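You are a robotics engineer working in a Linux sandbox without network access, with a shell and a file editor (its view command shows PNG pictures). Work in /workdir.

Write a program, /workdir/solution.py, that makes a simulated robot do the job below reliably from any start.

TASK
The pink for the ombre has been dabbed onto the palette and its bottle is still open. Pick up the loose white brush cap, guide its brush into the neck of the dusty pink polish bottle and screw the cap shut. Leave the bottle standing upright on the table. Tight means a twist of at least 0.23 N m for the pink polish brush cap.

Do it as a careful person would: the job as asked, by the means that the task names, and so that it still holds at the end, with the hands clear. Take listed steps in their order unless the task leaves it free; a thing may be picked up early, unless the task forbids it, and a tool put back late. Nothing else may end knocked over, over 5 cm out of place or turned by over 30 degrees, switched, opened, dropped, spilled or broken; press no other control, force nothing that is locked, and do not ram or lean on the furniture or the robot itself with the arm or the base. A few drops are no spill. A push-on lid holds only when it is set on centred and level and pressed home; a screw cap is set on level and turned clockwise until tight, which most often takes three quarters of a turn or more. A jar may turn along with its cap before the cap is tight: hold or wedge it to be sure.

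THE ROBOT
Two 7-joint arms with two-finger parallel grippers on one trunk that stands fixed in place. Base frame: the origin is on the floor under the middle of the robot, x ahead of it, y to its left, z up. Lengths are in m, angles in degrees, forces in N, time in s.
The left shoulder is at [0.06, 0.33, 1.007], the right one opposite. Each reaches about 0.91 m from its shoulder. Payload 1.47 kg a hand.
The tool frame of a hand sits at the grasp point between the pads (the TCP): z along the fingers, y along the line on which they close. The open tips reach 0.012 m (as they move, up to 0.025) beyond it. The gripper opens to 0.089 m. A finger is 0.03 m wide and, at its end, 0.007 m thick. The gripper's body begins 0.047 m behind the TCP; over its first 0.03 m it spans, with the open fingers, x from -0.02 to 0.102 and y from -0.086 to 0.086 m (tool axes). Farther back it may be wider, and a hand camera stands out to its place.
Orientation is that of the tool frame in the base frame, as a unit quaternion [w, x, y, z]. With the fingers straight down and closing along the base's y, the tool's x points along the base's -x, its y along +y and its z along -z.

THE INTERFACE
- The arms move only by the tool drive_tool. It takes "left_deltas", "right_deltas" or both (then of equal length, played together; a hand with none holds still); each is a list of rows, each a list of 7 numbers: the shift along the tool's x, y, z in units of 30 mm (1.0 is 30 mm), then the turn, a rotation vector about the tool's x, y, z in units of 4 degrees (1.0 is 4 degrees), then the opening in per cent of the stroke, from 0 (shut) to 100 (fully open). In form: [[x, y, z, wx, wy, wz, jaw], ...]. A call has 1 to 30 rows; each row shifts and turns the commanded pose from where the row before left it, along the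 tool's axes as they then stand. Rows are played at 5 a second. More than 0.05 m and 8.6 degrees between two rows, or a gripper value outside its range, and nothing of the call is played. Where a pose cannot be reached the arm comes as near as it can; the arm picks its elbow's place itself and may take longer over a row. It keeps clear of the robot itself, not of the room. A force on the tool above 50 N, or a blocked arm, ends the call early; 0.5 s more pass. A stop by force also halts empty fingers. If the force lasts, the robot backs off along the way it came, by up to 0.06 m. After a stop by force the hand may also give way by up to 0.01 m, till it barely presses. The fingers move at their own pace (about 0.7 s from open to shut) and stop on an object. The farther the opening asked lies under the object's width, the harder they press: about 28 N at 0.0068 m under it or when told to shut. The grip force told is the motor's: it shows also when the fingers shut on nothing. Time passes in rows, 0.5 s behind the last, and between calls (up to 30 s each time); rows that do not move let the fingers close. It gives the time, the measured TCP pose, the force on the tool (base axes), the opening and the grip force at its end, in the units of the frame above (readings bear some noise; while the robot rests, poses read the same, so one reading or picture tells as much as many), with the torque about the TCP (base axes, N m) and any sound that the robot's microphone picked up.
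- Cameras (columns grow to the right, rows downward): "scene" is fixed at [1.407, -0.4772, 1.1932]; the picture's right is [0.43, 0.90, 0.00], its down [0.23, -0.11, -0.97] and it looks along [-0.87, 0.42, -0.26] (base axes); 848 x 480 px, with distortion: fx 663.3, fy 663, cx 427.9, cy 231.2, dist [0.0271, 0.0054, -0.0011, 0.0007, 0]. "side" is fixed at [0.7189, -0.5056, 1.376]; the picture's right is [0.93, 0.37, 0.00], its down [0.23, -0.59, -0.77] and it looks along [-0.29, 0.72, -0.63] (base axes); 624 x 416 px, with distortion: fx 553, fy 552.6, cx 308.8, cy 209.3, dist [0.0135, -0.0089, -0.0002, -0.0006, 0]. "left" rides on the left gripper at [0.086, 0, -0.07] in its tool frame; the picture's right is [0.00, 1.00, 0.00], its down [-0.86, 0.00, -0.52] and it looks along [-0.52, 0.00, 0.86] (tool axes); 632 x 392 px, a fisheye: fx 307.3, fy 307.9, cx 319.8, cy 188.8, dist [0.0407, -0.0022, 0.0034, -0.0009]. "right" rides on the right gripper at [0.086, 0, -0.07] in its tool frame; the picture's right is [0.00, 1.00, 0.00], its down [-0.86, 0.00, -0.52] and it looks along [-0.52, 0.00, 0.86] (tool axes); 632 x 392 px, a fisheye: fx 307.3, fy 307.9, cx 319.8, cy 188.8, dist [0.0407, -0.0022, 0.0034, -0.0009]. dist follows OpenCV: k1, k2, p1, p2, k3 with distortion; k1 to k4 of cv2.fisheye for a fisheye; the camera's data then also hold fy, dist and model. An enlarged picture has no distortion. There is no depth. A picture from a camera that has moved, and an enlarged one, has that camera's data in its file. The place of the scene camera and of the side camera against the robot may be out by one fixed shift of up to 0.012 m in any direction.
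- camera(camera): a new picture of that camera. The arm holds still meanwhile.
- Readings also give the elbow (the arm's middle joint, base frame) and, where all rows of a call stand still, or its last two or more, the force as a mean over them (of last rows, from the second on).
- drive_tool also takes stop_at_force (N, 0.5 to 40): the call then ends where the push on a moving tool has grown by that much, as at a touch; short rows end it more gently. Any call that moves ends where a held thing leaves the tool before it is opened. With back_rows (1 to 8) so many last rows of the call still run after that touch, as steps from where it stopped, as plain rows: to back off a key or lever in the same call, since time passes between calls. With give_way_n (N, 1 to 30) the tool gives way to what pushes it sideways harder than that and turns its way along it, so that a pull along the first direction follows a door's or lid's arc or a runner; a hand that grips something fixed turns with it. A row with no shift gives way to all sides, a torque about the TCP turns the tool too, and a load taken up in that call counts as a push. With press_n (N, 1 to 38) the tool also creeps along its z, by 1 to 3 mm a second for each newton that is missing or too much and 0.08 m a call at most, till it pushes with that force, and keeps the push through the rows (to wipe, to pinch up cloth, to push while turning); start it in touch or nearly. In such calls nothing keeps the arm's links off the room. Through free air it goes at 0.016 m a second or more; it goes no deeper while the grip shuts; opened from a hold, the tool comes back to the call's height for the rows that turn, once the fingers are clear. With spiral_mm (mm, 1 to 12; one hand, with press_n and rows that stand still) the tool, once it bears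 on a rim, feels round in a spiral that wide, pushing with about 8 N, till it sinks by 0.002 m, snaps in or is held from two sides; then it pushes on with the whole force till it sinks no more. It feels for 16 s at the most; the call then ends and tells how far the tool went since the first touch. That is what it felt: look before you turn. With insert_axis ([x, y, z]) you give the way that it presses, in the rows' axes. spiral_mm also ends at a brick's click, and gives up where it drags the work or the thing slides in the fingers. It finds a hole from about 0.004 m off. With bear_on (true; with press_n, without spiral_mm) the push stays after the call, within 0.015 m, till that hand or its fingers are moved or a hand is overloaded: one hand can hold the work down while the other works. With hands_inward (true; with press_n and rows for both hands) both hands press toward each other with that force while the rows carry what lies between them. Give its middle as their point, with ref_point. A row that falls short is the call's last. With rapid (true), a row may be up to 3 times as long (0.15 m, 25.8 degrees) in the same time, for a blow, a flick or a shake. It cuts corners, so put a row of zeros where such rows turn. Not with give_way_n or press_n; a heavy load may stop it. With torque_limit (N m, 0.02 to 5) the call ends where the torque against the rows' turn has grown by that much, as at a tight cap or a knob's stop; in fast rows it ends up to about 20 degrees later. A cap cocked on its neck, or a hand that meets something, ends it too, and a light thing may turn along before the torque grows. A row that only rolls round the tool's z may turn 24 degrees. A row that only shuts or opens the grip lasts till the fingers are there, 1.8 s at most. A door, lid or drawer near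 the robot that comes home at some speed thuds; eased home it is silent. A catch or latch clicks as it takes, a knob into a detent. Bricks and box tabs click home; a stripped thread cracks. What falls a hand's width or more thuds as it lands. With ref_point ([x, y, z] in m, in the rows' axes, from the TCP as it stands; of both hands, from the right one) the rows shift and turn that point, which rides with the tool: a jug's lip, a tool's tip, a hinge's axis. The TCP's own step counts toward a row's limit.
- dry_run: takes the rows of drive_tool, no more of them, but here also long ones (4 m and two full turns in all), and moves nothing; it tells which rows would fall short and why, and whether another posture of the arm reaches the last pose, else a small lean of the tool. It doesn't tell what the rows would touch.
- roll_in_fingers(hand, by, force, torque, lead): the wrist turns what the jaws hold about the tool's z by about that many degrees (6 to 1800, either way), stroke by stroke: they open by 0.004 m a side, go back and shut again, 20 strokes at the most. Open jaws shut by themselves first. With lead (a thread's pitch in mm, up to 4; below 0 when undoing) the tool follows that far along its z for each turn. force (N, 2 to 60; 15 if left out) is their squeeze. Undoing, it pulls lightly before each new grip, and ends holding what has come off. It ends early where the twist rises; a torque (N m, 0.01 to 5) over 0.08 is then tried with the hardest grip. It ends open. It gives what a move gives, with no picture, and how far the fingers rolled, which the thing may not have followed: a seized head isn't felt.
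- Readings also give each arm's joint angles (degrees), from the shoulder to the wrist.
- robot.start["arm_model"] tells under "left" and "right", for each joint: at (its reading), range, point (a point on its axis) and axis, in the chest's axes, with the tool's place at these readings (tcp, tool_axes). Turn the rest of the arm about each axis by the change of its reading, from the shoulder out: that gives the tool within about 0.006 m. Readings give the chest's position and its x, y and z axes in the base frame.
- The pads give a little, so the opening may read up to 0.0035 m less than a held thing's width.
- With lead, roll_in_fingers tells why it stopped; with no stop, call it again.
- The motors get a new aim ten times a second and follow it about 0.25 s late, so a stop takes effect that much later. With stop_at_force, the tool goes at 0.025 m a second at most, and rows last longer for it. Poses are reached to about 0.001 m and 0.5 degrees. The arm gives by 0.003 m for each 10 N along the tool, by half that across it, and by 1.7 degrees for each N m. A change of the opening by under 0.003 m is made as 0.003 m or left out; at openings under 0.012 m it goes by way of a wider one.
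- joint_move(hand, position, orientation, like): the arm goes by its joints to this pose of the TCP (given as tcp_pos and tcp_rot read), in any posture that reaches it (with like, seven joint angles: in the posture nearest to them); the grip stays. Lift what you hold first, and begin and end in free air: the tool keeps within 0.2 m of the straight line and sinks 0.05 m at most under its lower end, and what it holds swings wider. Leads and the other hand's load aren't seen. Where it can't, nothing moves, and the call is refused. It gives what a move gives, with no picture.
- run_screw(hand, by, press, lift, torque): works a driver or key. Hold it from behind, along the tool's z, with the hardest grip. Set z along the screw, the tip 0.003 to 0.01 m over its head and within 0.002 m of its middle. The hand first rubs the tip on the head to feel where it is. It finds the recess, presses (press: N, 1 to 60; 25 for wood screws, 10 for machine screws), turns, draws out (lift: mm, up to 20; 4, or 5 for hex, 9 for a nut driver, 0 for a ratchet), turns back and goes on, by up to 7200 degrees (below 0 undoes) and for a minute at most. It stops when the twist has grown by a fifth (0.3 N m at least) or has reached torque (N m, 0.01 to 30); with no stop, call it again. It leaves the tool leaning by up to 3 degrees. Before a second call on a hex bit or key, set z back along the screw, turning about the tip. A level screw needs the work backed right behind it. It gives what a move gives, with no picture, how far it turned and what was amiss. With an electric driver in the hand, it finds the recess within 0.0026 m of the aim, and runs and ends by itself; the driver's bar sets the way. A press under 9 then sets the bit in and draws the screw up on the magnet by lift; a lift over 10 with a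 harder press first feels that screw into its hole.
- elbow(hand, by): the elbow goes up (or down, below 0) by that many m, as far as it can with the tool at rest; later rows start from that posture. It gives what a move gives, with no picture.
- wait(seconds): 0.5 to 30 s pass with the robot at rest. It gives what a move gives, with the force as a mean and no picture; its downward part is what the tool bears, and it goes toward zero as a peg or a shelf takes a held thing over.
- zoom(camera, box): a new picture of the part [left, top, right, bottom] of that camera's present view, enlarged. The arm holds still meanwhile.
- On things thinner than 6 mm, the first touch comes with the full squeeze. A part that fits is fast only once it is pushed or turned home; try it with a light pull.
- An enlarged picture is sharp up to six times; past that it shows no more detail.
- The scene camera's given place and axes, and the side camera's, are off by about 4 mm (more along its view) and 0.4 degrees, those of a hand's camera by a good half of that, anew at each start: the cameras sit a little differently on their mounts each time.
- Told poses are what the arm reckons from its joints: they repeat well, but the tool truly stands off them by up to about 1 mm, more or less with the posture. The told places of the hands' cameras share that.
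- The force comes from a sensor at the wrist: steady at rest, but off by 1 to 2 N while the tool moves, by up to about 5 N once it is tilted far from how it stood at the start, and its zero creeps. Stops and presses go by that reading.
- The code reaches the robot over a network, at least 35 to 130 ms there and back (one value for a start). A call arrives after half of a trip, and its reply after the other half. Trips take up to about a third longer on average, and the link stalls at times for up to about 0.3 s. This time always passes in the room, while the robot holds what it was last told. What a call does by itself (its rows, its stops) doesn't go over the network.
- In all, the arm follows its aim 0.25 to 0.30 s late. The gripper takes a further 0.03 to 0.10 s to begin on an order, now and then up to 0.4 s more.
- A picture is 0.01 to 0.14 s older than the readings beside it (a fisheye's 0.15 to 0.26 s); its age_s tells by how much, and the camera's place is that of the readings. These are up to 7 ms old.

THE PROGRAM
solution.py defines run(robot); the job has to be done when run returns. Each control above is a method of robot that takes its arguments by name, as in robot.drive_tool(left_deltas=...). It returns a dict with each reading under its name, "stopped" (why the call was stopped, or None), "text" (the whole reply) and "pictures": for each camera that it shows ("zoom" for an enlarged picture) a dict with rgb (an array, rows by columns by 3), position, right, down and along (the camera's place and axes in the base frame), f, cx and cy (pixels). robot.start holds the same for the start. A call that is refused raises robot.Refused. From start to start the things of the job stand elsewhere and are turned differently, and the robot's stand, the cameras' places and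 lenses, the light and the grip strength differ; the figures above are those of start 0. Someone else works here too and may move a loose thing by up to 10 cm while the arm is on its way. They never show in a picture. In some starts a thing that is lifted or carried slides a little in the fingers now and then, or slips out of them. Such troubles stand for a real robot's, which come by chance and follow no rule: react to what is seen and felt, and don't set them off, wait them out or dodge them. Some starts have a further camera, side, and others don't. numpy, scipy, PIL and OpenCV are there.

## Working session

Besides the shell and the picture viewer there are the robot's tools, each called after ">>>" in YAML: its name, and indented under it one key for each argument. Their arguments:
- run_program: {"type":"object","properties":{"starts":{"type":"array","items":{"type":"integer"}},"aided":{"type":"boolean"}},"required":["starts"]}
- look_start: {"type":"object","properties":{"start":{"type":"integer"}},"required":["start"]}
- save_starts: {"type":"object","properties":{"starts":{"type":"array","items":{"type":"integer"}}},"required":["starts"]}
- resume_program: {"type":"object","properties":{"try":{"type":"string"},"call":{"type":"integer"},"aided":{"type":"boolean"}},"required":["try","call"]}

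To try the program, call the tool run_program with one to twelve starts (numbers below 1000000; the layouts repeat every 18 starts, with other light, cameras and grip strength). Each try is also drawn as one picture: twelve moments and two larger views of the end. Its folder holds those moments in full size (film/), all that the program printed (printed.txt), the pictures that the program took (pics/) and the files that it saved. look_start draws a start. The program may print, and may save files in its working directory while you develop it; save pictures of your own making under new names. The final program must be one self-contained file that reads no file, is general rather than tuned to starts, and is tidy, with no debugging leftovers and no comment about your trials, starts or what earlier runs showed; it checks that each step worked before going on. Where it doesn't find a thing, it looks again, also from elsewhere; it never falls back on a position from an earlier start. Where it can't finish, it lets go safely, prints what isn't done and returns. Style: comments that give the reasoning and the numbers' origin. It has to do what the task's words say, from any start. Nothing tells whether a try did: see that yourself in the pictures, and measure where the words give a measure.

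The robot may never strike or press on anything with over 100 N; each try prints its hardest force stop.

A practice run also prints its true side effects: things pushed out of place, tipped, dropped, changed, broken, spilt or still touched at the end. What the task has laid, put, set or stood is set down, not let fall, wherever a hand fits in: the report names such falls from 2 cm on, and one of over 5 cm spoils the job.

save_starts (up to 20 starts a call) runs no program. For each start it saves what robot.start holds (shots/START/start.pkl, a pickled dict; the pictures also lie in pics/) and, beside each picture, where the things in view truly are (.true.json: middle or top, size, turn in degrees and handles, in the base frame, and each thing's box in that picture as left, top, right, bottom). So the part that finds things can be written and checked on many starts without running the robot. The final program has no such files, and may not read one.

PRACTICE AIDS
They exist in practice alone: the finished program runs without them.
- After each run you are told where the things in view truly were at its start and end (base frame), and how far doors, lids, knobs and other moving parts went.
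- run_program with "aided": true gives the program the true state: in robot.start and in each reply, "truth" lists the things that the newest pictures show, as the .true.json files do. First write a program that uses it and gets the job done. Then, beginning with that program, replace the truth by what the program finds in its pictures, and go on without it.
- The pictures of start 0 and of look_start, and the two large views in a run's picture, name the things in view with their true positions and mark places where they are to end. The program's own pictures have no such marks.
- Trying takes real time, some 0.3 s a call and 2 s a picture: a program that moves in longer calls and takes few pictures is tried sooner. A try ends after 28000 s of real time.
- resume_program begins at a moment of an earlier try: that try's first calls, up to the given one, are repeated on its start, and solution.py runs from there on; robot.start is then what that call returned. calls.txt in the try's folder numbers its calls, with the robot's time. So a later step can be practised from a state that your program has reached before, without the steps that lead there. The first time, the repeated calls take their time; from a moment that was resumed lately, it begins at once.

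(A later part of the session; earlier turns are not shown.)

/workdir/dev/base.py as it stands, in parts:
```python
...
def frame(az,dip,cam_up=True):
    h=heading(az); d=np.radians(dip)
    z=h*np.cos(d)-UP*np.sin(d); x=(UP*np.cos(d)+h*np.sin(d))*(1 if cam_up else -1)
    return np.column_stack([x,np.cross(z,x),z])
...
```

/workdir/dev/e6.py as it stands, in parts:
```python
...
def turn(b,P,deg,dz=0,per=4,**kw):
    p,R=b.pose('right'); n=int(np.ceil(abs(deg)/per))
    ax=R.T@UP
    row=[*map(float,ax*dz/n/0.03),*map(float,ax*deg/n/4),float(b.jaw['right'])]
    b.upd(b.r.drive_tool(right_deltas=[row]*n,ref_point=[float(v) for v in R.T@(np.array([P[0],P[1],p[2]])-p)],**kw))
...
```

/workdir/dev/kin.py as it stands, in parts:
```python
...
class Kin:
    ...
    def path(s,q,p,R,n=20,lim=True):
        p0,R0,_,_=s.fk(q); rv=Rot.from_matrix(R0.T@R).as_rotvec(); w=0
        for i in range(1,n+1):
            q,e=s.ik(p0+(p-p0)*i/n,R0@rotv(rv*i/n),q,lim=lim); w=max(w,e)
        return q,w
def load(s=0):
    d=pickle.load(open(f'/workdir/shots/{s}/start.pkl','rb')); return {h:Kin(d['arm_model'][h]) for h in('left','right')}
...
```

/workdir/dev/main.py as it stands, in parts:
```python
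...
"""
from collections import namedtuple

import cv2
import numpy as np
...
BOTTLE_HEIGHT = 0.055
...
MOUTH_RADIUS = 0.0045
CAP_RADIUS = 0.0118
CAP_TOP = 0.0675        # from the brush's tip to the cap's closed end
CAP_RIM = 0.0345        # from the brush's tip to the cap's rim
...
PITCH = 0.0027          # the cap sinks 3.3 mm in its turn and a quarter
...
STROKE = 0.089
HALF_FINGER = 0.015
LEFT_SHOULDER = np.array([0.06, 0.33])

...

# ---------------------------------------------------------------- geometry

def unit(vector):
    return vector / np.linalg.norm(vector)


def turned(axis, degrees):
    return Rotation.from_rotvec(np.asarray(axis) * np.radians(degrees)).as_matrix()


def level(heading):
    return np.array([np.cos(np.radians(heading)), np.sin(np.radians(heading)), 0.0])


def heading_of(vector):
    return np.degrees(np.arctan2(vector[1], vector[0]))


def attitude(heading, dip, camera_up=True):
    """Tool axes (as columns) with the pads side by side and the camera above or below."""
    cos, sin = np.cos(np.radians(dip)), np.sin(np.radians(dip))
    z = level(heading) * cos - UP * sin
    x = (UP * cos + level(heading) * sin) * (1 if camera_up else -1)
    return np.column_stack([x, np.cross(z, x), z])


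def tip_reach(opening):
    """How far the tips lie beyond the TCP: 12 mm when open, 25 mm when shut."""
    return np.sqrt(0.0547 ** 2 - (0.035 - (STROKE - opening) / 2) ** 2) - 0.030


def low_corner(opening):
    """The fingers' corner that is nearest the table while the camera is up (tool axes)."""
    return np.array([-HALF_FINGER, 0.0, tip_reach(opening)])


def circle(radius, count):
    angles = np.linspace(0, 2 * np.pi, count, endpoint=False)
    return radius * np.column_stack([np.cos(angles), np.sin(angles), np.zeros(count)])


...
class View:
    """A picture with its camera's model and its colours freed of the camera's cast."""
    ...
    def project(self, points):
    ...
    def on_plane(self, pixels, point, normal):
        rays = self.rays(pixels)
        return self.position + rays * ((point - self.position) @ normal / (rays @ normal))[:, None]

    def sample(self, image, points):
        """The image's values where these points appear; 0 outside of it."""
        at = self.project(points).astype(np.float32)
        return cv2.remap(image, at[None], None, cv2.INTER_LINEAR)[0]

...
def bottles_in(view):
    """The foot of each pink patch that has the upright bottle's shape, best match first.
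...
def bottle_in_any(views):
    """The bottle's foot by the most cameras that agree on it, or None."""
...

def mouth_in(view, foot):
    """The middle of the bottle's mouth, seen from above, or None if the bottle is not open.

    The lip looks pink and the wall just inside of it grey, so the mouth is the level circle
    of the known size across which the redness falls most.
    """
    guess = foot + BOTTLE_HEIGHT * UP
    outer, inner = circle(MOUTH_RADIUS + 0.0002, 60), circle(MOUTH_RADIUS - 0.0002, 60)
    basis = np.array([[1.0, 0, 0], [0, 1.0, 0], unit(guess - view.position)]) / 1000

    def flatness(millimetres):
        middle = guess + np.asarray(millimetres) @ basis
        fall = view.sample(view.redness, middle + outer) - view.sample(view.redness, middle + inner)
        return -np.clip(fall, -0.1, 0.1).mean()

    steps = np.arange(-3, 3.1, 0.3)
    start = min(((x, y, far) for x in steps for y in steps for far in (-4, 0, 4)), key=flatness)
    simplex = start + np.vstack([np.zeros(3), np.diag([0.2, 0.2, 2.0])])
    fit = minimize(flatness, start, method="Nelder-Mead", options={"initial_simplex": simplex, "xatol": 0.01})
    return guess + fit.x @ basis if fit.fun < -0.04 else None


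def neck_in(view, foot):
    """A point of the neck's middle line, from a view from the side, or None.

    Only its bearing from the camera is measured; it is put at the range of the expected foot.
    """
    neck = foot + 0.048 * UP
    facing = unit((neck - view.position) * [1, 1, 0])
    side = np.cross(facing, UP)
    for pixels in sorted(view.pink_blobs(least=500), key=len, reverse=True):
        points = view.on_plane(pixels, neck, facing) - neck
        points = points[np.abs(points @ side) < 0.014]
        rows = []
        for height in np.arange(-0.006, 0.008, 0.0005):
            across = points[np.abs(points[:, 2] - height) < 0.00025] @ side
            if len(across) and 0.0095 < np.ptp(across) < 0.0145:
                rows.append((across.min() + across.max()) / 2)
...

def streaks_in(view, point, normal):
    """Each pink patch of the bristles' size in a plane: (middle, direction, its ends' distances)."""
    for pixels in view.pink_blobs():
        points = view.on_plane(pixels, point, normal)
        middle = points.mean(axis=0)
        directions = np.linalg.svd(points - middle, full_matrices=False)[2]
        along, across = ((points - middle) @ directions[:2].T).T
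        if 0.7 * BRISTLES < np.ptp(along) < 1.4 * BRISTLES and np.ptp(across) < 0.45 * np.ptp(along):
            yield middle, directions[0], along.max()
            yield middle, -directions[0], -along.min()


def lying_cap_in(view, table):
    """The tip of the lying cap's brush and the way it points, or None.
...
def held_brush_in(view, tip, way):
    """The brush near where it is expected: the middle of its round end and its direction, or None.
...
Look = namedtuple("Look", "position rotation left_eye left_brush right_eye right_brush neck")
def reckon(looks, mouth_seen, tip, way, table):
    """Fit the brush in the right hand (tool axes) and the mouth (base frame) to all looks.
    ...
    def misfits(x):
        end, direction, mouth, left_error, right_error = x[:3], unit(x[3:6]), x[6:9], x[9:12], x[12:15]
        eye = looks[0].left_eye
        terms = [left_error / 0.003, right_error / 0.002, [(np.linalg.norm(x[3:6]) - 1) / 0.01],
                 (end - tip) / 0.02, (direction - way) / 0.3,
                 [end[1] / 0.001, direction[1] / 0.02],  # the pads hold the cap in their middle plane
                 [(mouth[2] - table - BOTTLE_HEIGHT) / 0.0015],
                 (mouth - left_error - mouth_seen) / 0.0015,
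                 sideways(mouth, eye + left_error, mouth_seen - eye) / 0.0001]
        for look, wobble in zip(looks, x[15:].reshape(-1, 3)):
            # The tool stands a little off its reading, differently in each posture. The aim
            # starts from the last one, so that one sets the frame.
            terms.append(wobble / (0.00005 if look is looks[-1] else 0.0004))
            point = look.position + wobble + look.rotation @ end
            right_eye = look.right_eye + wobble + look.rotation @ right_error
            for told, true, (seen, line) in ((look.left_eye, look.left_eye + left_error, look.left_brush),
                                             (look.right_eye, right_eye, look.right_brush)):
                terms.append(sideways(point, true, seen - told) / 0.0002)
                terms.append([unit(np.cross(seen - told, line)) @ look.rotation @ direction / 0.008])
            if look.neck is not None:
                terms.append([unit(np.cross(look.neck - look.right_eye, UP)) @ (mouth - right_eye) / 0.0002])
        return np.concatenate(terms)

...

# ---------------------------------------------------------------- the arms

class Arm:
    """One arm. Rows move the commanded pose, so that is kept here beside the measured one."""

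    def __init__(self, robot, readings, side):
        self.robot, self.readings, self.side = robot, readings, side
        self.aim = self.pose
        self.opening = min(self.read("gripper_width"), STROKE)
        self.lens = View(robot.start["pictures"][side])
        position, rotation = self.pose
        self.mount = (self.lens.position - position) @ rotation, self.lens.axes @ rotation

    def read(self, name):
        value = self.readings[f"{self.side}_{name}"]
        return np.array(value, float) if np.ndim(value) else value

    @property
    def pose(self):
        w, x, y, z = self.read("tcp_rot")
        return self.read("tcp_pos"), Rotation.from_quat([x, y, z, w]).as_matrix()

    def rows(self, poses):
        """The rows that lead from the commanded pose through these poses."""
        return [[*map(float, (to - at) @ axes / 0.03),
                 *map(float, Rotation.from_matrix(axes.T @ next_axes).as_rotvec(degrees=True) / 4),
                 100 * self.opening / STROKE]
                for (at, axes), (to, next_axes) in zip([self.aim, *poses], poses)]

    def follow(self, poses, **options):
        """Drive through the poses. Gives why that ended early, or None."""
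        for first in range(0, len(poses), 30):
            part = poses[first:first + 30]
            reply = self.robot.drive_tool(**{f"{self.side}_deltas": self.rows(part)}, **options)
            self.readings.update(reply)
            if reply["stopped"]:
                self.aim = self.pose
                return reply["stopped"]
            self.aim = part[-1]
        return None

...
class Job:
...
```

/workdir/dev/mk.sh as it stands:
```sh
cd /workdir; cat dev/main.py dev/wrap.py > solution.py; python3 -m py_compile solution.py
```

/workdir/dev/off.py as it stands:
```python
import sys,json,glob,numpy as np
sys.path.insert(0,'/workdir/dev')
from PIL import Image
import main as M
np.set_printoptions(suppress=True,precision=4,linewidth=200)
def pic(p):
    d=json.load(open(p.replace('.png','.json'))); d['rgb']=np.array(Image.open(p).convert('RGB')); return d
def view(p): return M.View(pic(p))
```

View /workdir/shots/10/pics/000_side.png

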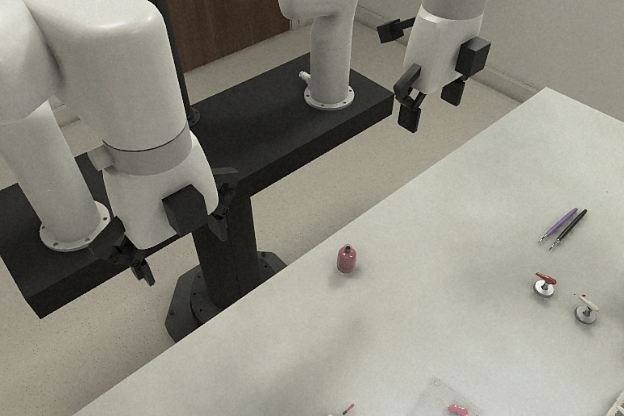

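```bash
cd /workdir && cat > /tmp/t.py <<'EOF'
import sys; sys.path.insert(0,'/workdir/dev')
from off import *
import pickle, kin
UP=M.UP
d=pickle.load(open('shots/10/start.pkl','rb'))
v=M.View(d['pictures']['side'])
print(v.on_plane(np.array([[300,250.],[450,152],[547,88],[100,398]]),0.76*UP,UP))
K=kin.load(0); r=K['right']; l=K['left']
RS=np.array([0.06,-0.33]); LS=np.array([0.06,0.33])
q0=np.radians([41,30,-10,100,70,45,70])
for f in [(0.58,0.08),(0.62,0.08),(0.65,0.08),(0.65,0.0),(0.68,0.0),(0.62,0.115),(0.65,-0.08),(0.70,-0.08),(0.48,0.11),(0.45,-0.1),(0.56,0.15)]:
    b=M.heading_of(np.array(f)-RS); q=q0; out=[]
    for dh in (83,60,35):
        R=M.attitude(b+dh,50,False); p=np.array([*f,0.831])-0.02*M.level(b+dh)
        q,e=r.path(q,p,R); out.append(f"{np.degrees(q).round().astype(int)} {e:.3f}")
    print(f,round(b),*out)
q0=np.radians([40,40,-30,110,115,60,-135])
for f in [(0.58,0.08),(0.65,-0.08),(0.70,-0.08),(0.48,0.11),(0.45,-0.1),(0.81,0.01),(0.85,0.0),(0.81,-0.08),(0.88,0.19),(0.6,0.33),(0.5,0.3)]:
    b=M.heading_of(np.array(f)-LS); out=[]
    for dh in (-30,-20,-10):
        R=M.attitude(b+dh,25); p=np.array([*f,0.783])-R@M.Job.HOLD_POINT
        q,e=l.path(q0,p,R); out.append(f"{np.degrees(q).round().astype(int)} {e:.3f}")
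    print('left',f,round(b),*out)
q0=np.radians([18,56,-46,70,82,96,-124])
for c in [(0.76,-0.165),(0.80,-0.165),(0.83,-0.165),(0.86,-0.165),(0.8,-0.08),(0.76,-0.02),(0.82,-0.25)]:
    out=[]
    for h in (90,65,40):
        R=M.attitude(h,40); p=np.array([*c,0.79])-0.028*M.level(h)
        q,e=r.path(q0,p,R); out.append(f"{np.degrees(q).round().astype(int)} {e:.3f}")
    print('pick',c,*out)
EOF
python3 /tmp/t.py
```

```text
[[ 0.3988 -0.0601  0.76  ]
 [ 0.41    0.3563  0.76  ]
 [ 0.4186  0.7333  0.76  ]
 [ 0.4124 -0.4433  0.76  ]]
(0.58, 0.08) 38 [ 31  51 -11  70  51  75  61] 0.000 [ 37  39 -13  93  62  53  68] 0.000 [ 44  32 -12 106  76  30  77] 0.000
(0.62, 0.08) 36 [ 28  60 -12  55  51  79  66] 0.000 [ 35  45 -13  83  61  56  72] 0.000 [ 43  37 -14  99  74  32  82] 0.000
(0.65, 0.08) 35 [ 24  71 -11  35  50  84  73] 0.000 [ 33  50 -14  75  60  58  75] 0.000 [ 42  41 -15  92  72  34  85] 0.000
(0.65, 0.0) 29 [ 23  55 -14  64  53  77  62] 0.000 [ 30  42 -16  89  64  56  69] 0.000 [ 38  34 -16 103  77  32  79] 0.000
(0.68, 0.0) 28 [ 20  63 -14  49  53  81  67] 0.000 [ 28  47 -16  80  63  57  72] 0.000 [ 37  39 -16  97  75  34  83] 0.000
(0.62, 0.115) 38 [ 28  69 -10  39  50  83  71] 0.000 [ 36  49 -13  76  60  57  75] 0.000 [ 44  40 -13  93  71  33  85] 0.000
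(0.65, -0.08) 23 [ 20  47 -17  77  55  75  57] 0.000 [ 26  36 -18  98  66  54  65] 0.000 [ 34  29 -18 111  81  32  74] 0.000
(0.7, -0.08) 21 [ 16  58 -16  58  55  79  64] 0.000 [ 23  44 -18  85  65  57  70] 0.000 [ 32  36 -19 100  77  34  80] 0.000
(0.48, 0.11) 46 [39 40 -9 88 50 69 56] 0.000 [ 43  30 -10 107  63  49  63] 0.000 [ 49  23  -8 118  80  27  70] 0.000
(0.45, -0.1) 31 [ 29  17 -19 125  52  62  42] 0.000 [ 32   7 -18 139  66  46  51] 0.000 [ 38   0 -13 148  91  25  55] 0.000
(0.56, 0.15) 44 [35 60 -9 55 49 78 66] 0.000 [ 41  44 -11  84  60  55  72] 0.000 [ 48  36 -11  99  72  31  82] 0.000
left (0.58, 0.08) -26 [  43   32  -29  130  130   60 -151] 0.000 [  47   30  -29  132  145   53 -154] 0.000 [  52   29  -29  133  161   48 -159] 0.000
left (0.65, -0.08) -35 [  47   49  -24   98  127   51 -136] 0.000 [  51   47  -24  100  140   42 -140] 0.000 [  55   47  -25  100  155   35 -146] 0.000
left (0.7, -0.08) -33 [  44   55  -25   87  125   48 -130] 0.000 [  48   54  -24   89  137   39 -134] 0.000 [  52   54  -25   88  152   31 -139] 0.000
left (0.48, 0.11) -28 [  44   20  -32  149  129   63 -161] 0.000 [  48   18  -30  152  144   59 -164] 0.000 [  53   16  -29  154  162   55 -168] 0.000
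left (0.45, -0.1) -48 [  56   30  -20  128  129   56 -153] 0.000 [  60   28  -19  131  144   50 -158] 0.000 [  64   27  -19  132  161   46 -163] 0.000
left (0.81, 0.01) -23 [  34   67  -29   68  123   46 -118] 0.000 [  38   65  -28   71  133   36 -121] 0.000 [  42   65  -28   70  145   25 -125] 0.000
left (0.85, 0.0) -23 [  30   78  -31   48  118   43 -107] 0.000 [  35   75  -30   53  126   32 -109] 0.000 [  37   76  -29   51  134   19 -111] 0.000
left (0.81, -0.08) -29 [  36   77  -29   49  117   42 -108] 0.000 [  40   74  -28   53  125   31 -110] 0.000 [  43   75  -27   51  133   19 -112] 0.000
left (0.88, 0.19) -10 [  21   72  -33   62  124   47 -113] 0.000 [  26   70  -32   65  132   36 -115] 0.000 [  29   70  -32   63  142   24 -118] 0.000
left (0.6, 0.33) 0 [  28   31  -41  138  132   65 -151] 0.000 [  32   29  -40  140  146   59 -153] 0.000 [  38   27  -39  141  162   52 -156] 0.000
left (0.5, 0.3) -4 [  31   19  -44  155  128   68 -161] 0.000 [  35   16  -42  158  144   63 -164] 0.000 [  41   14  -41  160  162   58 -167] 0.000
pick (0.76, -0.165) [  12   74  -40   48   88   89 -118] 0.000 [  29   58  -42   84  100   68 -118] 0.000 [  43   52  -43   99  116   45 -113] 0.000
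pick (0.8, -0.165) [ -9  90  48  16   1  79 -96] 0.016 [  24   65  -41   71   99   69 -112] 0.000 [  38   58  -42   88  113   45 -107] 0.000
pick (0.83, -0.165) [ -8  91  49  14   0  77 -96] 0.039 [  20   71  -41   58   98   69 -106] 0.000 [  35   62  -42   79  111   46 -102] 0.000
pick (0.86, -0.165) [-12  87  48  26   0  70 -96] 0.064 [ 12  81 -41  36  97  69 -97] 0.000 [ 31  68 -42  69 108  45 -96] 0.000
pick (0.8, -0.08) [ -5  87  45  25   5  70 -93] 0.016 [  31   66  -40   69  100   62 -108] 0.000 [  45   60  -41   83  114   38 -101] 0.000
pick (0.76, -0.02) [  23   77  -38   43   91   80 -109] 0.000 [  40   61  -39   79  103   57 -110] 0.000 [  53   57  -40   88  118   32 -102] 0.000
pick (0.82, -0.25) [ -15   90   48   16    0   82 -100] 0.040 [  13   70  -42   59   97   75 -111] 0.000 [  29   60  -43   84  110   53 -108] 0.000
```

```bash
cd /workdir
cp dev/main.py dev/main_v1.py
python3 - <<'EOF'
s=open('dev/main.py').read()
head=s[:s.index('# ---------------------------------------------------------------- the arms')]

head=head.replace('''from collections import namedtuple
''','''from collections import namedtuple
from itertools import product
''')
a=head.index('LEFT_SHOULDER = '); b=head.index('# ---------------------------------------------------------------- geometry')
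head=head[:a]+'''SHOULDERS = {"left": np.array([0.06, 0.33]), "right": np.array([0.06, -0.33])}

# A hand's attitude is a heading (where the fingers point, seen from above; 0 is ahead, 90 to
# the left) and a dip below the level. A slant is a heading less the bearing from the shoulder.
HOLD_SLANT, HOLD_DIP = -30, 25  # flat, yet the gripper's body clears the table
PICK_DIP = 40                   # half a roll later the brush hangs down at a dip of 50
STROKE_FROM, STROKE_TO = 83, 35  # slants: beyond the first the arm is at its end, under the second
#                                  the wrist is nearly straight and the hands come close
WORK_SPOT = np.array([0.63, 0.04])  # as far from the table's edge as both arms work well

TIGHT = 0.23      # N m, from the task
TWIST_AIM = 0.33  # room for the sensors' noise of 0.025, and short of the 0.4 at which the pads slip


class Trouble(Exception):
    """A step did not work out; the text says which."""


class Slipped(Trouble):
    """What a hand held has left its fingers."""


'''+head[b:]

head=head.replace('''def attitude(heading''','''def wrapped(degrees):
    return (degrees + 180) % 360 - 180


def flat_distance(a, b):
    return np.linalg.norm(a[:2] - b[:2])


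def attitude(heading''')

a=head.index('def mouth_in'); b=head.index('def streaks_in')
head=head[:a]+'''def mouth_in(view, foot):
    """The middle of the bottle's mouth, seen from above, or None if it does not lie open.

    The lip looks pink and the wall just inside of it grey, so the mouth is the level circle
    of about the known size across which the redness falls most.
    """
    guess = foot + BOTTLE_HEIGHT * UP
    outer, inner = circle(MOUTH_RADIUS + 0.0002, 60), circle(MOUTH_RADIUS - 0.0002, 60)
    basis = np.array([[1.0, 0, 0], [0, 1.0, 0], unit(guess - view.position)]) / 1000

    def flatness(millimetres):
        middle = guess + np.asarray(millimetres) @ basis
        fall = view.sample(view.redness, middle + outer) - view.sample(view.redness, middle + inner)
        return -np.clip(fall, -0.1, 0.1).mean()

    steps = np.arange(-4.5, 4.6, 0.3)
    start = min(product(steps, steps, (-4, 0, 4)), key=flatness)
    simplex = start + np.vstack([np.zeros(3), np.diag([0.2, 0.2, 2.0])])
    fit = minimize(flatness, start, method="Nelder-Mead", options={"initial_simplex": simplex, "xatol": 0.01})
    return view.on_plane(view.project(guess + fit.x @ basis), guess, UP)[0] if fit.fun < -0.04 else None


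def neck_in(view, foot):
    """A point of the neck's middle line, from a view from the side, or None.

    Only its bearing from the camera is measured; it is put at the range of the expected foot.
    """
    side = unit(np.cross(foot - view.position, UP))
    across, middles = np.arange(-0.012, 0.012, 0.0001), []
    for height in np.arange(0.045, 0.057, 0.0005):
        pink = across[view.sample(view.redness, foot + height * UP + np.outer(across, side)) > 0.06]
        if len(pink) and 0.0108 < np.ptp(pink) < 0.0142:  # the neck's width, with and without its thread
            middles.append((pink.min() + pink.max()) / 2)
    return foot + 0.05 * UP + np.median(middles) * side if len(middles) >= 5 else None


'''+head[b:]

head=head.replace('''                 (mouth - left_error - mouth_seen) / 0.0015,
''','''                 (mouth - mouth_seen) / 0.005,
''')

tail='''# ---------------------------------------------------------------- the arms

class Arm:
    """One arm. Rows move the commanded pose, so that is kept here beside the measured one."""

    def __init__(self, robot, readings, side):
        self.robot, self.readings, self.side = robot, readings, side
        self.aim = self.pose
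        self.opening = min(self.read("gripper_width"), STROKE)
        self.holding = False
        self.lens = View(robot.start["pictures"][side])
        position, rotation = self.pose
        self.mount = (self.lens.position - position) @ rotation, self.lens.axes @ rotation

    def read(self, name):
        value = self.readings[f"{self.side}_{name}"]
        return np.array(value, float) if np.ndim(value) else value

    @property
    def pose(self):
        w, x, y, z = self.read("tcp_rot")
        return self.read("tcp_pos"), Rotation.from_quat([x, y, z, w]).as_matrix()

    def bearing(self, point):
        return heading_of(point[:2] - SHOULDERS[self.side])

    def rows(self, poses):
        """The argument whose rows lead from the commanded pose through these poses."""
        return {f"{self.side}_deltas": [
            [*map(float, (to - at) @ axes / 0.03),
             *map(float, Rotation.from_matrix(axes.T @ next_axes).as_rotvec(degrees=True) / 4),
             float(100 * self.opening / STROKE)]
            for (at, axes), (to, next_axes) in zip([self.aim, *poses], poses)]}

    def reaches(self, *poses):
        return "every row is in reach" in self.robot.dry_run(**self.rows(poses))["text"]

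    def follow(self, poses, **options):
        """Drive through the poses. Gives why that ended early, or None."""
        for first in range(0, len(poses), 30):
            part = poses[first:first + 30]
            reply = self.robot.drive_tool(**self.rows(part), **options)
            self.readings.update(reply)
            self.aim = self.pose if reply["stopped"] else part[-1]
            if self.holding and self.read("gripper_width") < 0.012:  # half of the cap's width
                self.holding = False
                raise Slipped(f"the {self.side} hand lost what it held")
            if reply["stopped"]:
                return reply["stopped"]
        return None

    def line(self, position, rotation, step, turn):
        """Poses along the straight way to a pose, at most a step and a turn apart."""
        at, axes = self.aim
        spin = np.zeros(3) if rotation is None else Rotation.from_matrix(axes.T @ rotation).as_rotvec(degrees=True)
        count = int(max(np.linalg.norm(position - at) / step, np.linalg.norm(spin) / turn)) + 1
        return [(at + (position - at) * part, axes @ turned(spin, part)) for part in np.arange(1, count + 1) / count]

    def go(self, position, rotation=None, step=0.025, turn=7):
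        """Move through free air; anything but arriving is trouble."""
        rotation = self.aim[1] if rotation is None else rotation
        for _ in range(2):  # the arm may lag where it has to swing its elbow
            stopped = self.follow(self.line(position, rotation, step, turn))
            if not stopped and np.linalg.norm(self.pose[0] - position) < 0.004:
                return
        if stopped or np.linalg.norm(self.pose[0] - position) > 0.015:
            raise Trouble(f"the {self.side} hand did not get to {np.round(position, 3)} ({stopped})")

    def shift(self, by, step=0.025):
        self.go(self.aim[0] + by, step=step)

    def feel(self, position, force=4, step=0.004):
        """Move slowly till something is touched; tells whether it was."""
        return bool(self.follow(self.line(position, None, step, turn=2), stop_at_force=force))

    def settle(self, position):
        """Poses are reached to a millimetre but read to a tenth, so correct by the reading."""
        for _ in range(3):
            error = position - self.pose[0]
            if np.linalg.norm(error) < 0.0004:
                break
            self.shift(0.7 * error)

    def swing(self, pivot, degrees, rise=0.0, turn=4):
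        """Turn the hand about the upright line through a point."""
        at, axes = self.aim
        count = int(np.ceil(abs(degrees) / turn))
        spins = [(turned(UP, degrees * part), rise * part) for part in np.arange(1, count + 1) / count]
        stopped = self.follow([(pivot + spin @ (at - pivot) + lift * UP, spin @ axes) for spin, lift in spins])
        if stopped:
            raise Trouble(f"the {self.side} hand could not turn ({stopped})")

    def open(self, opening):
        """Open the fingers. A hold on a fixed thing shifts the commanded pose, so that is taken anew."""
        self.opening, self.holding = opening, False
        self.follow([self.aim])
        self.follow([self.aim] * 2)
        self.aim = self.pose

    def shut(self, width):
        """Shut the fingers; tells whether they came to rest on a thing of that width."""
        self.opening = 0.0
        self.follow([self.aim])
        self.follow([self.aim] * 2)
        self.holding = abs(self.read("gripper_width") - width) < 0.0045
        return self.holding

    def twist_about(self, pivot):
        """The moment on the tool about the upright line through a point."""
        return (self.read("moment") + np.cross(self.pose[0] - pivot, self.read("ft_force")))[2]

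    def pixel_of(self, point):
        position, rotation = self.pose
        self.lens.position, self.lens.axes = position + rotation @ self.mount[0], self.mount[1] @ rotation.T
        return self.lens.project(point)[0]

    def zoom(self, middle, half):
        """An enlarged square of the camera's view, kept inside of its frame."""
        half = int(min(half, self.lens.size[1] / 2 - 1))
        x, y = (int(v) for v in np.clip(middle, half, self.lens.size - half - 1))
        reply = self.robot.zoom(camera=self.side, box=[x - half, y - half, x + half, y + half])
        return View(reply["pictures"]["zoom"])

    def look_at(self, point, radius):
        """An enlarged picture of what lies within a radius of the point."""
        middle = self.pixel_of(point)
        half = self.lens.focal[0] * np.arctan(radius / np.linalg.norm(point - self.lens.position))
        return self.zoom(middle, max(half, 50))  # 50: six times, the sharpest

    def scan(self, first):
        """The camera's whole view in enlarged, overlapping squares, from those near a point on."""
        start = self.pixel_of(first)
        middles = [self.lens.size * part for part in product((0.18, 0.39, 0.61, 0.82), (0.3, 0.7))]
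        for middle in [start, *sorted(middles, key=lambda middle: np.linalg.norm(middle - start))]:
            yield self.zoom(middle, 115)


# ---------------------------------------------------------------- the job

Grasp = namedtuple("Grasp", "arm heading dip sense")  # sense 1: the brush points ahead of the hand


class Job:
    # The bottle's axis crosses the left fingers' middle line 11 mm behind their tips and 23 mm
    # over the table: the pads span the body, and stay under the right hand's fingers.
    HOLD_POINT = np.array([0.0, 0.0, tip_reach(0.032) - 0.011])
    HOLD_HEIGHT = 0.023
    HOLD_OPENING = 0.06
    CAP_OPENING = 0.036  # 6 mm a side: a finger fits between the cap and what lies next to it
    CAP_GRIP = CAP_TOP - 0.0135  # from the brush's tip to the middle of the pads' touch

    def __init__(self, robot):
        self.robot = robot
        self.readings = dict(robot.start)
        self.left, self.right = Arm(robot, self.readings, "left"), Arm(robot, self.readings, "right")
        self.foot = None            # where the bottle stands; its z is the table's
        self.carried = np.zeros(3)  # how far the robot has moved it
        self.cap = None             # the lying cap as last seen: its brush's tip and the way that points
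        self.cap_hint = None        # where it left the fingers
        self.brush = None           # tip and way of the held brush, in the right tool's axes
        self.on_neck = False        # the brush is in the bottle
        self.tight = False

    # ---- the bottle

    def hold_heading(self, foot):
        return self.left.bearing(foot) + HOLD_SLANT

    def hold_pose(self, foot, back=0.0, above=0.0):
        heading = self.hold_heading(foot)
        rotation = attitude(heading, HOLD_DIP)
        point = foot + (self.HOLD_HEIGHT + above) * UP - back * level(heading)
        return point - rotation @ self.HOLD_POINT, rotation

    def foot_in_hand(self):
        position, rotation = self.left.pose
        return np.append((position + rotation @ self.HOLD_POINT)[:2], self.foot[2])

    def work_place(self):
        """The bottle is closed where it stands if both arms have all their moves there."""
        handy = (flat_distance(self.foot, SHOULDERS["right"]) < 0.70
                 and flat_distance(self.foot, SHOULDERS["left"]) < 0.76 and self.foot[1] > -0.1)
        return self.foot if handy else np.append(WORK_SPOT, self.foot[2])

    def see_bottle(self, radius):
        """Look at the bottle's place; gives the foot seen there, or None, and the view."""
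        view = self.left.look_at(self.foot + 0.035 * UP, radius)
        feet = bottles_in(view, capped=self.tight)
        return min(feet, key=lambda seen: np.linalg.norm(seen - self.foot), default=None), view

    def search_bottle(self):
        """Look with every camera, and with the left hand's from further places."""
        for heading in (None, -45, -80, -15):
            if heading is not None:
                self.left.go(np.array([0.45, 0.2, 1.0]), attitude(heading, 30))
            foot = bottle_in_any([View(self.robot.camera(camera=name)["pictures"][name])
                                  for name in self.robot.start["pictures"]], capped=self.tight)
            if foot is not None:
                return foot
        raise Trouble("the pink bottle was not found")

    def take_bottle(self):
        """Close the left hand on the standing bottle. Every stage looks anew, as it may be moved."""
        left = self.left
        for _ in range(8):
            if left.holding:
                return
            if self.foot is None:
                self.foot = self.search_bottle()
            left.opening = self.HOLD_OPENING
            left.go(*self.hold_pose(self.foot, back=0.09, above=0.13))
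            seen = self.see_bottle(0.13)[0]
            self.foot = self.search_bottle() if seen is None else seen
            left.go(*self.hold_pose(self.foot, back=0.02, above=0.065))
            seen = self.see_bottle(0.045)[0]
            if seen is None or np.linalg.norm(seen - self.foot) > 0.025 or not self.straddle(seen):
                left.shift(0.07 * UP)
        if not left.holding:
            raise Trouble("the left hand did not get hold of the bottle")

    def straddle(self, foot):
        """Lower the open fingers beside the bottle till they touch the table, then take it."""
        left = self.left
        left.go(*self.hold_pose(foot, above=0.06))
        touched = left.feel(self.hold_pose(foot, above=-0.025)[0], force=3)
        position, rotation = left.pose
        table = (position + rotation @ low_corner(self.HOLD_OPENING))[2]
        if not touched or abs(table - foot[2]) > 0.012:  # that was not the table
            return False
        self.foot = np.append(foot[:2], table)
        left.go(*self.hold_pose(self.foot))
        return self.close_on_bottle()

    def close_on_bottle(self):
        """With the bottle between the open fingers: centre them on it, shut them and check the width."""
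        seen, view = self.see_bottle(0.04)
        if seen is None:
            return False
        # The table's height is known by now, which gives a better range than the bottle's width.
        foot = view.on_plane(view.project(seen + 0.04 * UP), self.foot + 0.04 * UP, UP)[0] - 0.04 * UP
        if np.linalg.norm(foot - self.foot) > 0.015:
            return False
        self.left.go(*self.hold_pose(foot), step=0.004)
        if self.left.shut(0.033):
            self.foot = self.foot_in_hand()
        else:
            self.left.open(self.HOLD_OPENING)
        return self.left.holding

    def move_bottle(self, place):
        """Carry the bottle upright and low to a place, stand it there and hold it anew."""
        left = self.left
        for _ in range(4):
            self.take_bottle()
            if flat_distance(self.foot, place) < 0.02:
                return
            before = self.foot
            try:
                left.shift(0.012 * UP, step=0.004)  # over the flat things on the table
                left.go(*self.hold_pose(np.append(place[:2], before[2]), above=0.012), step=0.012, turn=3)
                left.feel(left.aim[0] - 0.02 * UP, force=3, step=0.002)
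            except Slipped:
                pass  # it stands by the fingers, and is looked for below
            # Let go once, so that it stands flat however it may have slid in the fingers.
            left.open(self.HOLD_OPENING)
            self.foot = self.foot_in_hand()
            if not self.close_on_bottle():
                self.leave_bottle()
                self.take_bottle()
            self.carried += self.foot - before
        raise Trouble("the bottle could not be carried")

    def leave_bottle(self):
        """Let go and draw the left hand back to where its camera overlooks the bottle."""
        left = self.left
        if left.pose[0][2] < self.foot[2] + 0.1:
            left.open(self.HOLD_OPENING)
            left.shift(0.02 * UP - 0.05 * level(self.hold_heading(self.foot)), step=0.01)
            left.go(*self.hold_pose(self.foot, back=0.16, above=0.16))

    def find_mouth(self):
        return mouth_in(self.left.look_at(self.foot + BOTTLE_HEIGHT * UP, 0.016), self.foot)

    # ---- the lying cap

    def park(self, arm):
        """Put a hand on its own side, high over all that stands on the table."""
        sign = 1 if arm is self.right else -1
        arm.opening = self.CAP_OPENING
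        arm.go(np.array([0.56, -0.32 * sign, 0.97]), attitude(90 if sign == 1 else -60, PICK_DIP))

    def lookouts(self):
        """Go from one viewpoint to the next, giving the arm whose camera is there."""
        left, right = self.left, self.right
        self.park(right)
        yield right
        yield left
        for heading in (90, 45):
            right.go(self.foot - 0.16 * level(heading) + 0.17 * UP, attitude(heading, PICK_DIP))
            yield right
        self.park(right)
        self.leave_bottle()  # the cap may lie under that hand
        yield left
        self.park(left)
        yield left
        for place, heading in (([0.55, -0.1, 0.97], 70), ([0.5, -0.5, 0.97], 60), ([0.5, -0.25, 0.97], 10)):
            right.go(np.array(place), attitude(heading, PICK_DIP))
            yield right

    def search_cap(self):
        first = np.append(WORK_SPOT + [0.05, -0.2], self.foot[2]) if self.cap_hint is None else self.cap_hint
        for arm in self.lookouts():
            for view in arm.scan(first):
                cap = lying_cap_in(view, self.foot[2])
                if cap is not None:
                    return cap
        raise Trouble("the brush cap was not found")

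    def cap_middle(self):
        return self.cap[0] - self.CAP_GRIP * self.cap[1]

    def grasp_pose(self, middle, heading, dip, above=0.0):
        """The pads' low corners go 2 mm over the table; the steeper the hand, the farther back they lie."""
        rotation = attitude(heading, dip)
        corner = middle - HALF_FINGER * (dip - 45) / 45 * level(heading)
        return np.append(corner[:2], self.foot[2] + 0.002 + above) - rotation @ low_corner(2 * CAP_RADIUS), rotation

    def grab_cap(self, arm, heading, dip, sense):
        """Take the lying cap, looking twice on the way down. Tells whether the hand holds it."""
        skew = wrapped(heading - heading_of(sense * self.cap[1]))  # shutting turns the cap into line
        opening = arm.opening = self.CAP_OPENING + 0.0005 * abs(skew)

        def pose(above):
            return self.grasp_pose(self.cap_middle(), heading_of(sense * self.cap[1]) + skew, dip, above)

        for above, radius, allowed in ((0.09, 0.08, 0.03), (0.04, 0.045, 0.008)):
            arm.go(*pose(above))
            (tip, way), self.cap_hint = self.cap, self.cap_middle()
            self.cap = lying_cap_in(arm.look_at(tip - 0.03 * way, radius), self.foot[2])
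            if self.cap is None or np.linalg.norm(self.cap[0] - tip) > allowed or self.cap[1] @ way < 0.95:
                arm.shift((0.1 - above) * UP)
                return False
        arm.go(*pose(0.03))
        arm.feel(pose(0)[0])
        if np.linalg.norm(arm.pose[0] - pose(0)[0]) < 0.005 and arm.shut(2 * CAP_RADIUS):
            return True
        arm.open(opening)
        arm.shift(0.1 * UP)
        return False

    def hanging_grasps(self):
        """The right hand's grasps from which the brush can be hung, clear of the left hand."""
        middle = self.cap_middle()
        for skew in (0, -25):  # turned outward, the arm reaches 8 cm farther
            heading = heading_of(self.cap[1]) + skew
            if (50 < heading < 125 and middle[1] < self.work_place()[1] - 0.055
                    and flat_distance(middle, self.foot) > 0.09
                    and self.right.reaches(*(self.grasp_pose(middle, heading, PICK_DIP, above) for above in (0.09, 0)))):
                yield Grasp(self.right, heading, PICK_DIP, 1)

    def laying_place(self):
        """A place to the bottle's right, at which the cap is easily taken."""
        return np.append(np.array([WORK_SPOT[0] - 0.01, self.work_place()[1] - 0.15]), self.foot[2])

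    def laying_poses(self, grasp, final):
        """From over the cap, turning in two halves to the final heading, to over the laying place."""
        start, end = self.cap_middle(), self.laying_place()
        return [self.grasp_pose(start + part * (end - start), grasp.heading + part * (final - grasp.heading),
                                grasp.dip, above=0.07) for part in (0, 0.5, 1)]

    def laying_grasps(self):
        """Grasps of either hand that bring the cap to the laying place, each with its final heading.

        Best are those from straight above that can also turn the brush to the left. Failing
        that the cap is only brought nearer, and turned in the next round.
        """
        middle = self.cap_middle()
        for turning, skew, dip, arm in product((True, False), (0, -25, 25), (90, 70, 55), (self.right, self.left)):
            for sense in (1, -1):
                slant = wrapped(heading_of(sense * self.cap[1]) + skew - arm.bearing(middle))
                grasp = Grasp(arm, arm.bearing(middle) + slant, dip, sense)
                final = 90 * sense if turning else grasp.heading
                if abs(slant) <= 90 and arm.reaches(*self.laying_poses(grasp, final)):
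                    yield grasp, final

    def lay_cap_handy(self, failures):
        """Bring a cap that lies awkwardly to the laying place, with its brush pointing left."""
        if flat_distance(self.cap_middle(), self.foot) < 0.075:  # no room for the fingers' links
            away = unit((self.foot - self.cap_middle()) * [1, 1, 0])
            self.move_bottle(self.cap_middle() + 0.1 * away)
        self.leave_bottle()
        self.park(self.left)
        self.park(self.right)
        choices = [choice for _, choice in zip(range(failures + 1), self.laying_grasps())]
        if not choices:
            raise Trouble("the brush cap lies out of reach")
        grasp, final = choices[-1]
        arm = grasp.arm
        if self.grab_cap(*grasp):
            for pose in self.laying_poses(grasp, final):
                arm.go(*pose, step=0.02, turn=6)
            self.put_cap_down(arm)
            way = grasp.sense * level(final)
            self.cap = self.laying_place() + CAP_RADIUS * UP + self.CAP_GRIP * way, way
            laid = True
        else:
            laid = False
        self.park(arm)
        return laid

    def put_cap_down(self, arm):
        """From 7 cm over the table: lower the level cap till it touches, and let go."""
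        arm.feel(arm.aim[0] - 0.074 * UP, force=3)
        arm.open(self.CAP_OPENING)
        arm.shift(0.1 * UP)

    def take_cap(self):
        """Get the cap into the right hand with its brush hanging down, and the bottle into the left."""
        right, failures = self.right, 0
        for _ in range(10):
            self.cap = self.cap or self.search_cap()
            grasps = list(self.hanging_grasps())
            if failures >= 2 or not grasps:
                failures = 0 if self.lay_cap_handy(failures // 2) else failures + 1
                continue
            self.move_bottle(self.work_place())
            if not self.grab_cap(*grasps[0]):
                failures += 1
                continue
            position, rotation = right.pose
            way = level(heading_of(rotation[:, 2]))
            self.brush = (self.cap_middle() + self.CAP_GRIP * way - position) @ rotation * [1, 0, 1], way @ rotation
            right.shift(0.06 * UP, step=0.012)
            self.roll_hand(camera_up=False)
            return
        raise Trouble("the right hand did not get hold of the cap")

    def roll_hand(self, camera_up):
        """Roll the right hand by half a turn, in the sense its last joint allows, 10 cm over the table."""
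        place = self.laying_place() + 0.1 * UP
        self.right.go(place, attitude(90, 45) @ turned(UP, 90))
        self.right.go(place, attitude(90, PICK_DIP if camera_up else 90 - PICK_DIP, camera_up))

    def lay_cap_back(self):
        """Lay the hanging cap on the table."""
        right = self.right
        right.go(np.append(self.laying_place()[:2], right.aim[0][2]), attitude(90, 90 - PICK_DIP, camera_up=False))
        self.roll_hand(camera_up=True)
        right.go(*self.grasp_pose(self.laying_place(), 90, PICK_DIP, above=0.07))
        self.put_cap_down(right)
        self.cap, self.cap_hint = None, self.laying_place()

    # ---- into the bottle

    def stroke_heading(self, slant):
        return self.right.bearing(self.foot) + slant

    def hanging_pose(self, tip, slant):
        """The right hand's pose that has the brush hang straight down with its tip at a point."""
        rotation = attitude(self.stroke_heading(slant), 90 - PICK_DIP, camera_up=False)
        rotation = Rotation.align_vectors([-UP], [rotation @ self.brush[1]])[0].as_matrix() @ rotation
        return tip - rotation @ self.brush[0], rotation

    def look_at_brush(self):
        """See the brush with both hand cameras; a second, wider look allows for a slide in the fingers."""
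        position, rotation = self.right.pose
        tip, way = position + rotation @ self.brush[0], rotation @ self.brush[1]
        for wider in (0.0, 0.02):
            left_view = self.left.look_at(tip - 0.005 * way, 0.02 + wider)
            right_view = self.right.look_at((tip + self.foot + 0.052 * UP) / 2, 0.036 + wider)
            by_left, by_right = held_brush_in(left_view, tip, way), held_brush_in(right_view, tip, way)
            if by_left and by_right:
                return Look(position, rotation, left_view.position, by_left, right_view.position, by_right,
                            neck_in(right_view, self.foot))
        return None

    def aim_brush(self, mouth_seen):
        """Measure the brush's place in the fingers; gives the mouth as the right arm reckons it, or None.

        The first look has the two cameras well apart in heading, which shows the brush's lean.
        The second is from the heading at which the cap goes on. In both the brush hangs a
        little beyond and above the mouth, so that neither camera sees pink before pink.
        """
        looks, beyond = [], level(self.hold_heading(self.foot))
        for slant, offset in ((STROKE_TO, 0.025 * beyond + 0.012 * UP), (STROKE_FROM, 0.017 * beyond + 0.02 * UP)):
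            self.right.go(*self.hanging_pose(mouth_seen + offset, slant))
            looks.append(self.look_at_brush())
            if looks[-1] is None:
                return None
            tip, way, mouth, misfit = reckon(looks, mouth_seen, *self.brush, self.foot[2])
            if misfit > 4:  # the cap moved between the looks, or one of them saw something else
                return None
            self.brush = tip, way
        return mouth

    def set_cap_on(self, mouth):
        """Lower the brush through the mouth and the cap down the neck. Tells whether it is on the thread."""
        right = self.right
        position, rotation = self.hanging_pose(mouth + 0.005 * UP, STROKE_FROM)
        right.go(position, rotation, step=0.006)
        right.settle(position)

        def rim_depth():
            return position[2] - right.pose[0][2] - 0.005 - CAP_RIM

        self.on_neck = True
        if not right.feel(right.aim[0] - (0.005 + CAP_RIM - 0.003) * UP, force=3):
            right.settle(np.append(position[:2], right.pose[0][2]))
            # The thread begins 9 mm down the neck, so by 16 mm the cap has to bear on something.
            bears = right.feel(right.aim[0] - 0.019 * UP, step=0.001)
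            print("rim depth", rim_depth())
            if bears and rim_depth() < 0.006:
                # The bore has half a millimetre of play, so the rim may bear on the lip: feel it in.
                right.follow([right.aim] * 3, press_n=5, spiral_mm=2.5, insert_axis=[*map(float, -UP @ right.aim[1])])
                right.aim = right.pose
                print("rim depth after spiral", rim_depth())
            if bears and rim_depth() > 0.006:
                return True
        return not self.draw_brush_out(position[2] + 0.012)

    def draw_brush_out(self, height):
        """Raise the right hand to a height. Tells whether it got there; if not, the thread holds the cap."""
        self.on_neck = self.right.feel(np.append(self.right.aim[0][:2], height), force=5)
        return not self.on_neck

    def take_cap_from_neck(self):
        """Take hold of a cap that has dropped into the bottle. Tells whether it was there."""
        right = self.right
        right.open(0.05)  # it may lean
        position, rotation = self.stroke_pose(self.foot, STROKE_FROM)
        right.go(position + 0.02 * UP - 0.05 * rotation[:, 2], rotation)
        right.go(position + 0.004 * UP - 0.04 * rotation[:, 2])
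        if not right.feel(position + 0.004 * UP) and right.shut(2 * CAP_RADIUS):
            position, rotation = right.pose
            self.brush = (self.foot + (SEATED - CAP_RIM + 0.004) * UP - position) @ rotation, -UP @ rotation
            return True
        self.leave_cap()
        return False

    def insert_brush(self, mouth_seen):
        """With the brush hanging: aim it and set the cap on, or else lay the cap down to take it anew."""
        for _ in range(4):
            mouth = self.aim_brush(mouth_seen)
            if mouth is not None and self.set_cap_on(mouth):
                return True
        self.lay_cap_back()
        return False

    # ---- turning

    def stroke_pose(self, axis, slant):
        """The pads' middle line meets the cap's axis 4 mm behind their tips, 24 mm over its rim."""
        rotation = attitude(self.stroke_heading(slant), 90 - PICK_DIP, camera_up=False)
        point = np.append(axis[:2], self.foot[2] + SEATED + 0.005)
        return point - rotation[:, 2] * (tip_reach(2 * CAP_RADIUS) + 0.002), rotation

    def twists(self, axis):
        return np.array([-self.left.twist_about(self.foot), self.right.twist_about(axis)])

    def screw_cap(self):
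        """Turn the cap clockwise in strokes till both wrists feel it tight. Gives twist and turn."""
        right, total, seated = self.right, 0.0, False
        position, rotation = right.pose
        axis = position + rotation @ (self.brush[0] - self.CAP_GRIP * self.brush[1])
        slack = self.twists(axis)
        while total < 900:
            done, peak, stalled = 0.0, 0.0, 0
            while done < STROKE_FROM - STROKE_TO:
                # At the seat the twist grows by 0.014 N m a degree, so a long step can't overshoot.
                step = min(3 if seated else 12, STROKE_FROM - STROKE_TO - done)
                right.swing(axis, -step, rise=-PITCH * step / 360)
                done += step
                twist = np.mean(self.twists(axis) - slack)
                print("twist", total + done, np.round(self.twists(axis) - slack, 3), self.left.read("ft_force"), self.right.read("ft_force"))
                seated = twist > 0.1 or (seated and done < 12)
                stalled = stalled + 1 if TIGHT < twist < peak + 0.01 else 0
                peak = max(peak, twist)
                if twist > TWIST_AIM or stalled >= 4:
                    return peak, total + done
            total += done
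            right.open(self.CAP_OPENING)
            slack = self.twists(axis)
            right.swing(axis, done, turn=8)
            right.go(*self.stroke_pose(axis, STROKE_FROM))
            slack = (slack + self.twists(axis)) / 2
            if not right.shut(2 * CAP_RADIUS):
                raise Slipped("the cap is no longer on the bottle")
        raise Trouble("the cap did not get tight")

    def leave_cap(self):
        right = self.right
        right.open(0.045)
        right.shift(-0.05 * right.aim[1][:, 2], step=0.01)
        right.go(self.laying_place() + 0.16 * UP, attitude(90, 90 - PICK_DIP, camera_up=False))

    # ---- all of it

    def put_cap_on(self):
        """From wherever the cap is, bring it onto the bottle's thread. Tells whether that worked."""
        self.move_bottle(self.work_place())
        mouth_seen = self.find_mouth()
        if mouth_seen is None and self.brush is not None and self.take_cap_from_neck():
            if not self.draw_brush_out(self.right.aim[0][2] + 0.06):
                return True
            self.right.shift(0.025 * level(self.hold_heading(self.foot)))
        else:
            self.take_cap()
        mouth_seen = self.find_mouth()
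        return self.insert_brush(self.foot + BOTTLE_HEIGHT * UP if mouth_seen is None else mouth_seen)

    def recover(self):
        """After a slip: note where it was, and bring the right hand back with its camera up."""
        right = self.right
        holder = min((self.left, right), key=lambda arm: arm.read("gripper_width"))
        self.cap, self.cap_hint, self.on_neck = None, np.append(holder.pose[0][:2], self.foot[2]), False
        holder.opening = self.CAP_OPENING
        holder.shift(0.04 * UP)

    def do(self):
        self.foot = bottle_in_any([View(picture) for picture in self.robot.start["pictures"].values()])
        self.park(self.right)
        self.take_bottle()
        for _ in range(6):
            try:
                if self.put_cap_on():
                    print("tight", self.screw_cap())
                    break
            except Slipped:
                self.recover()
        else:
            raise Trouble("the cap could not be put on")
        self.tight = True
        self.leave_cap()
        self.move_bottle(self.foot - self.carried)
        self.leave_bottle()
        print("final", self.see_bottle(0.05)[0])


def run(robot):
    job = Job(robot)
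    try:
        job.do()
    except (Trouble, robot.Refused) as trouble:
        print("Not done:", trouble)
'''
open('dev/main.py','w').write(head+tail)
EOF
grep -n 'SEATED\|def bottles_in\|def bottle_in_any\|BOTTLE_SKIN' dev/main.py
```

```text
113:BOTTLE_SKIN = np.vstack([circle(radius, 36) + height * UP for height, radius in BOTTLE_PROFILE])
189:def bottles_in(view):
209:            skin = foot + BOTTLE_SKIN - view.position
213:        hull = cv2.convexHull(view.project(foot + BOTTLE_SKIN).astype(np.float32))
225:def bottle_in_any(views):
908:            self.brush = (self.foot + (SEATED - CAP_RIM + 0.004) * UP - position) @ rotation, -UP @ rotation
927:        point = np.append(axis[:2], self.foot[2] + SEATED + 0.005)
```

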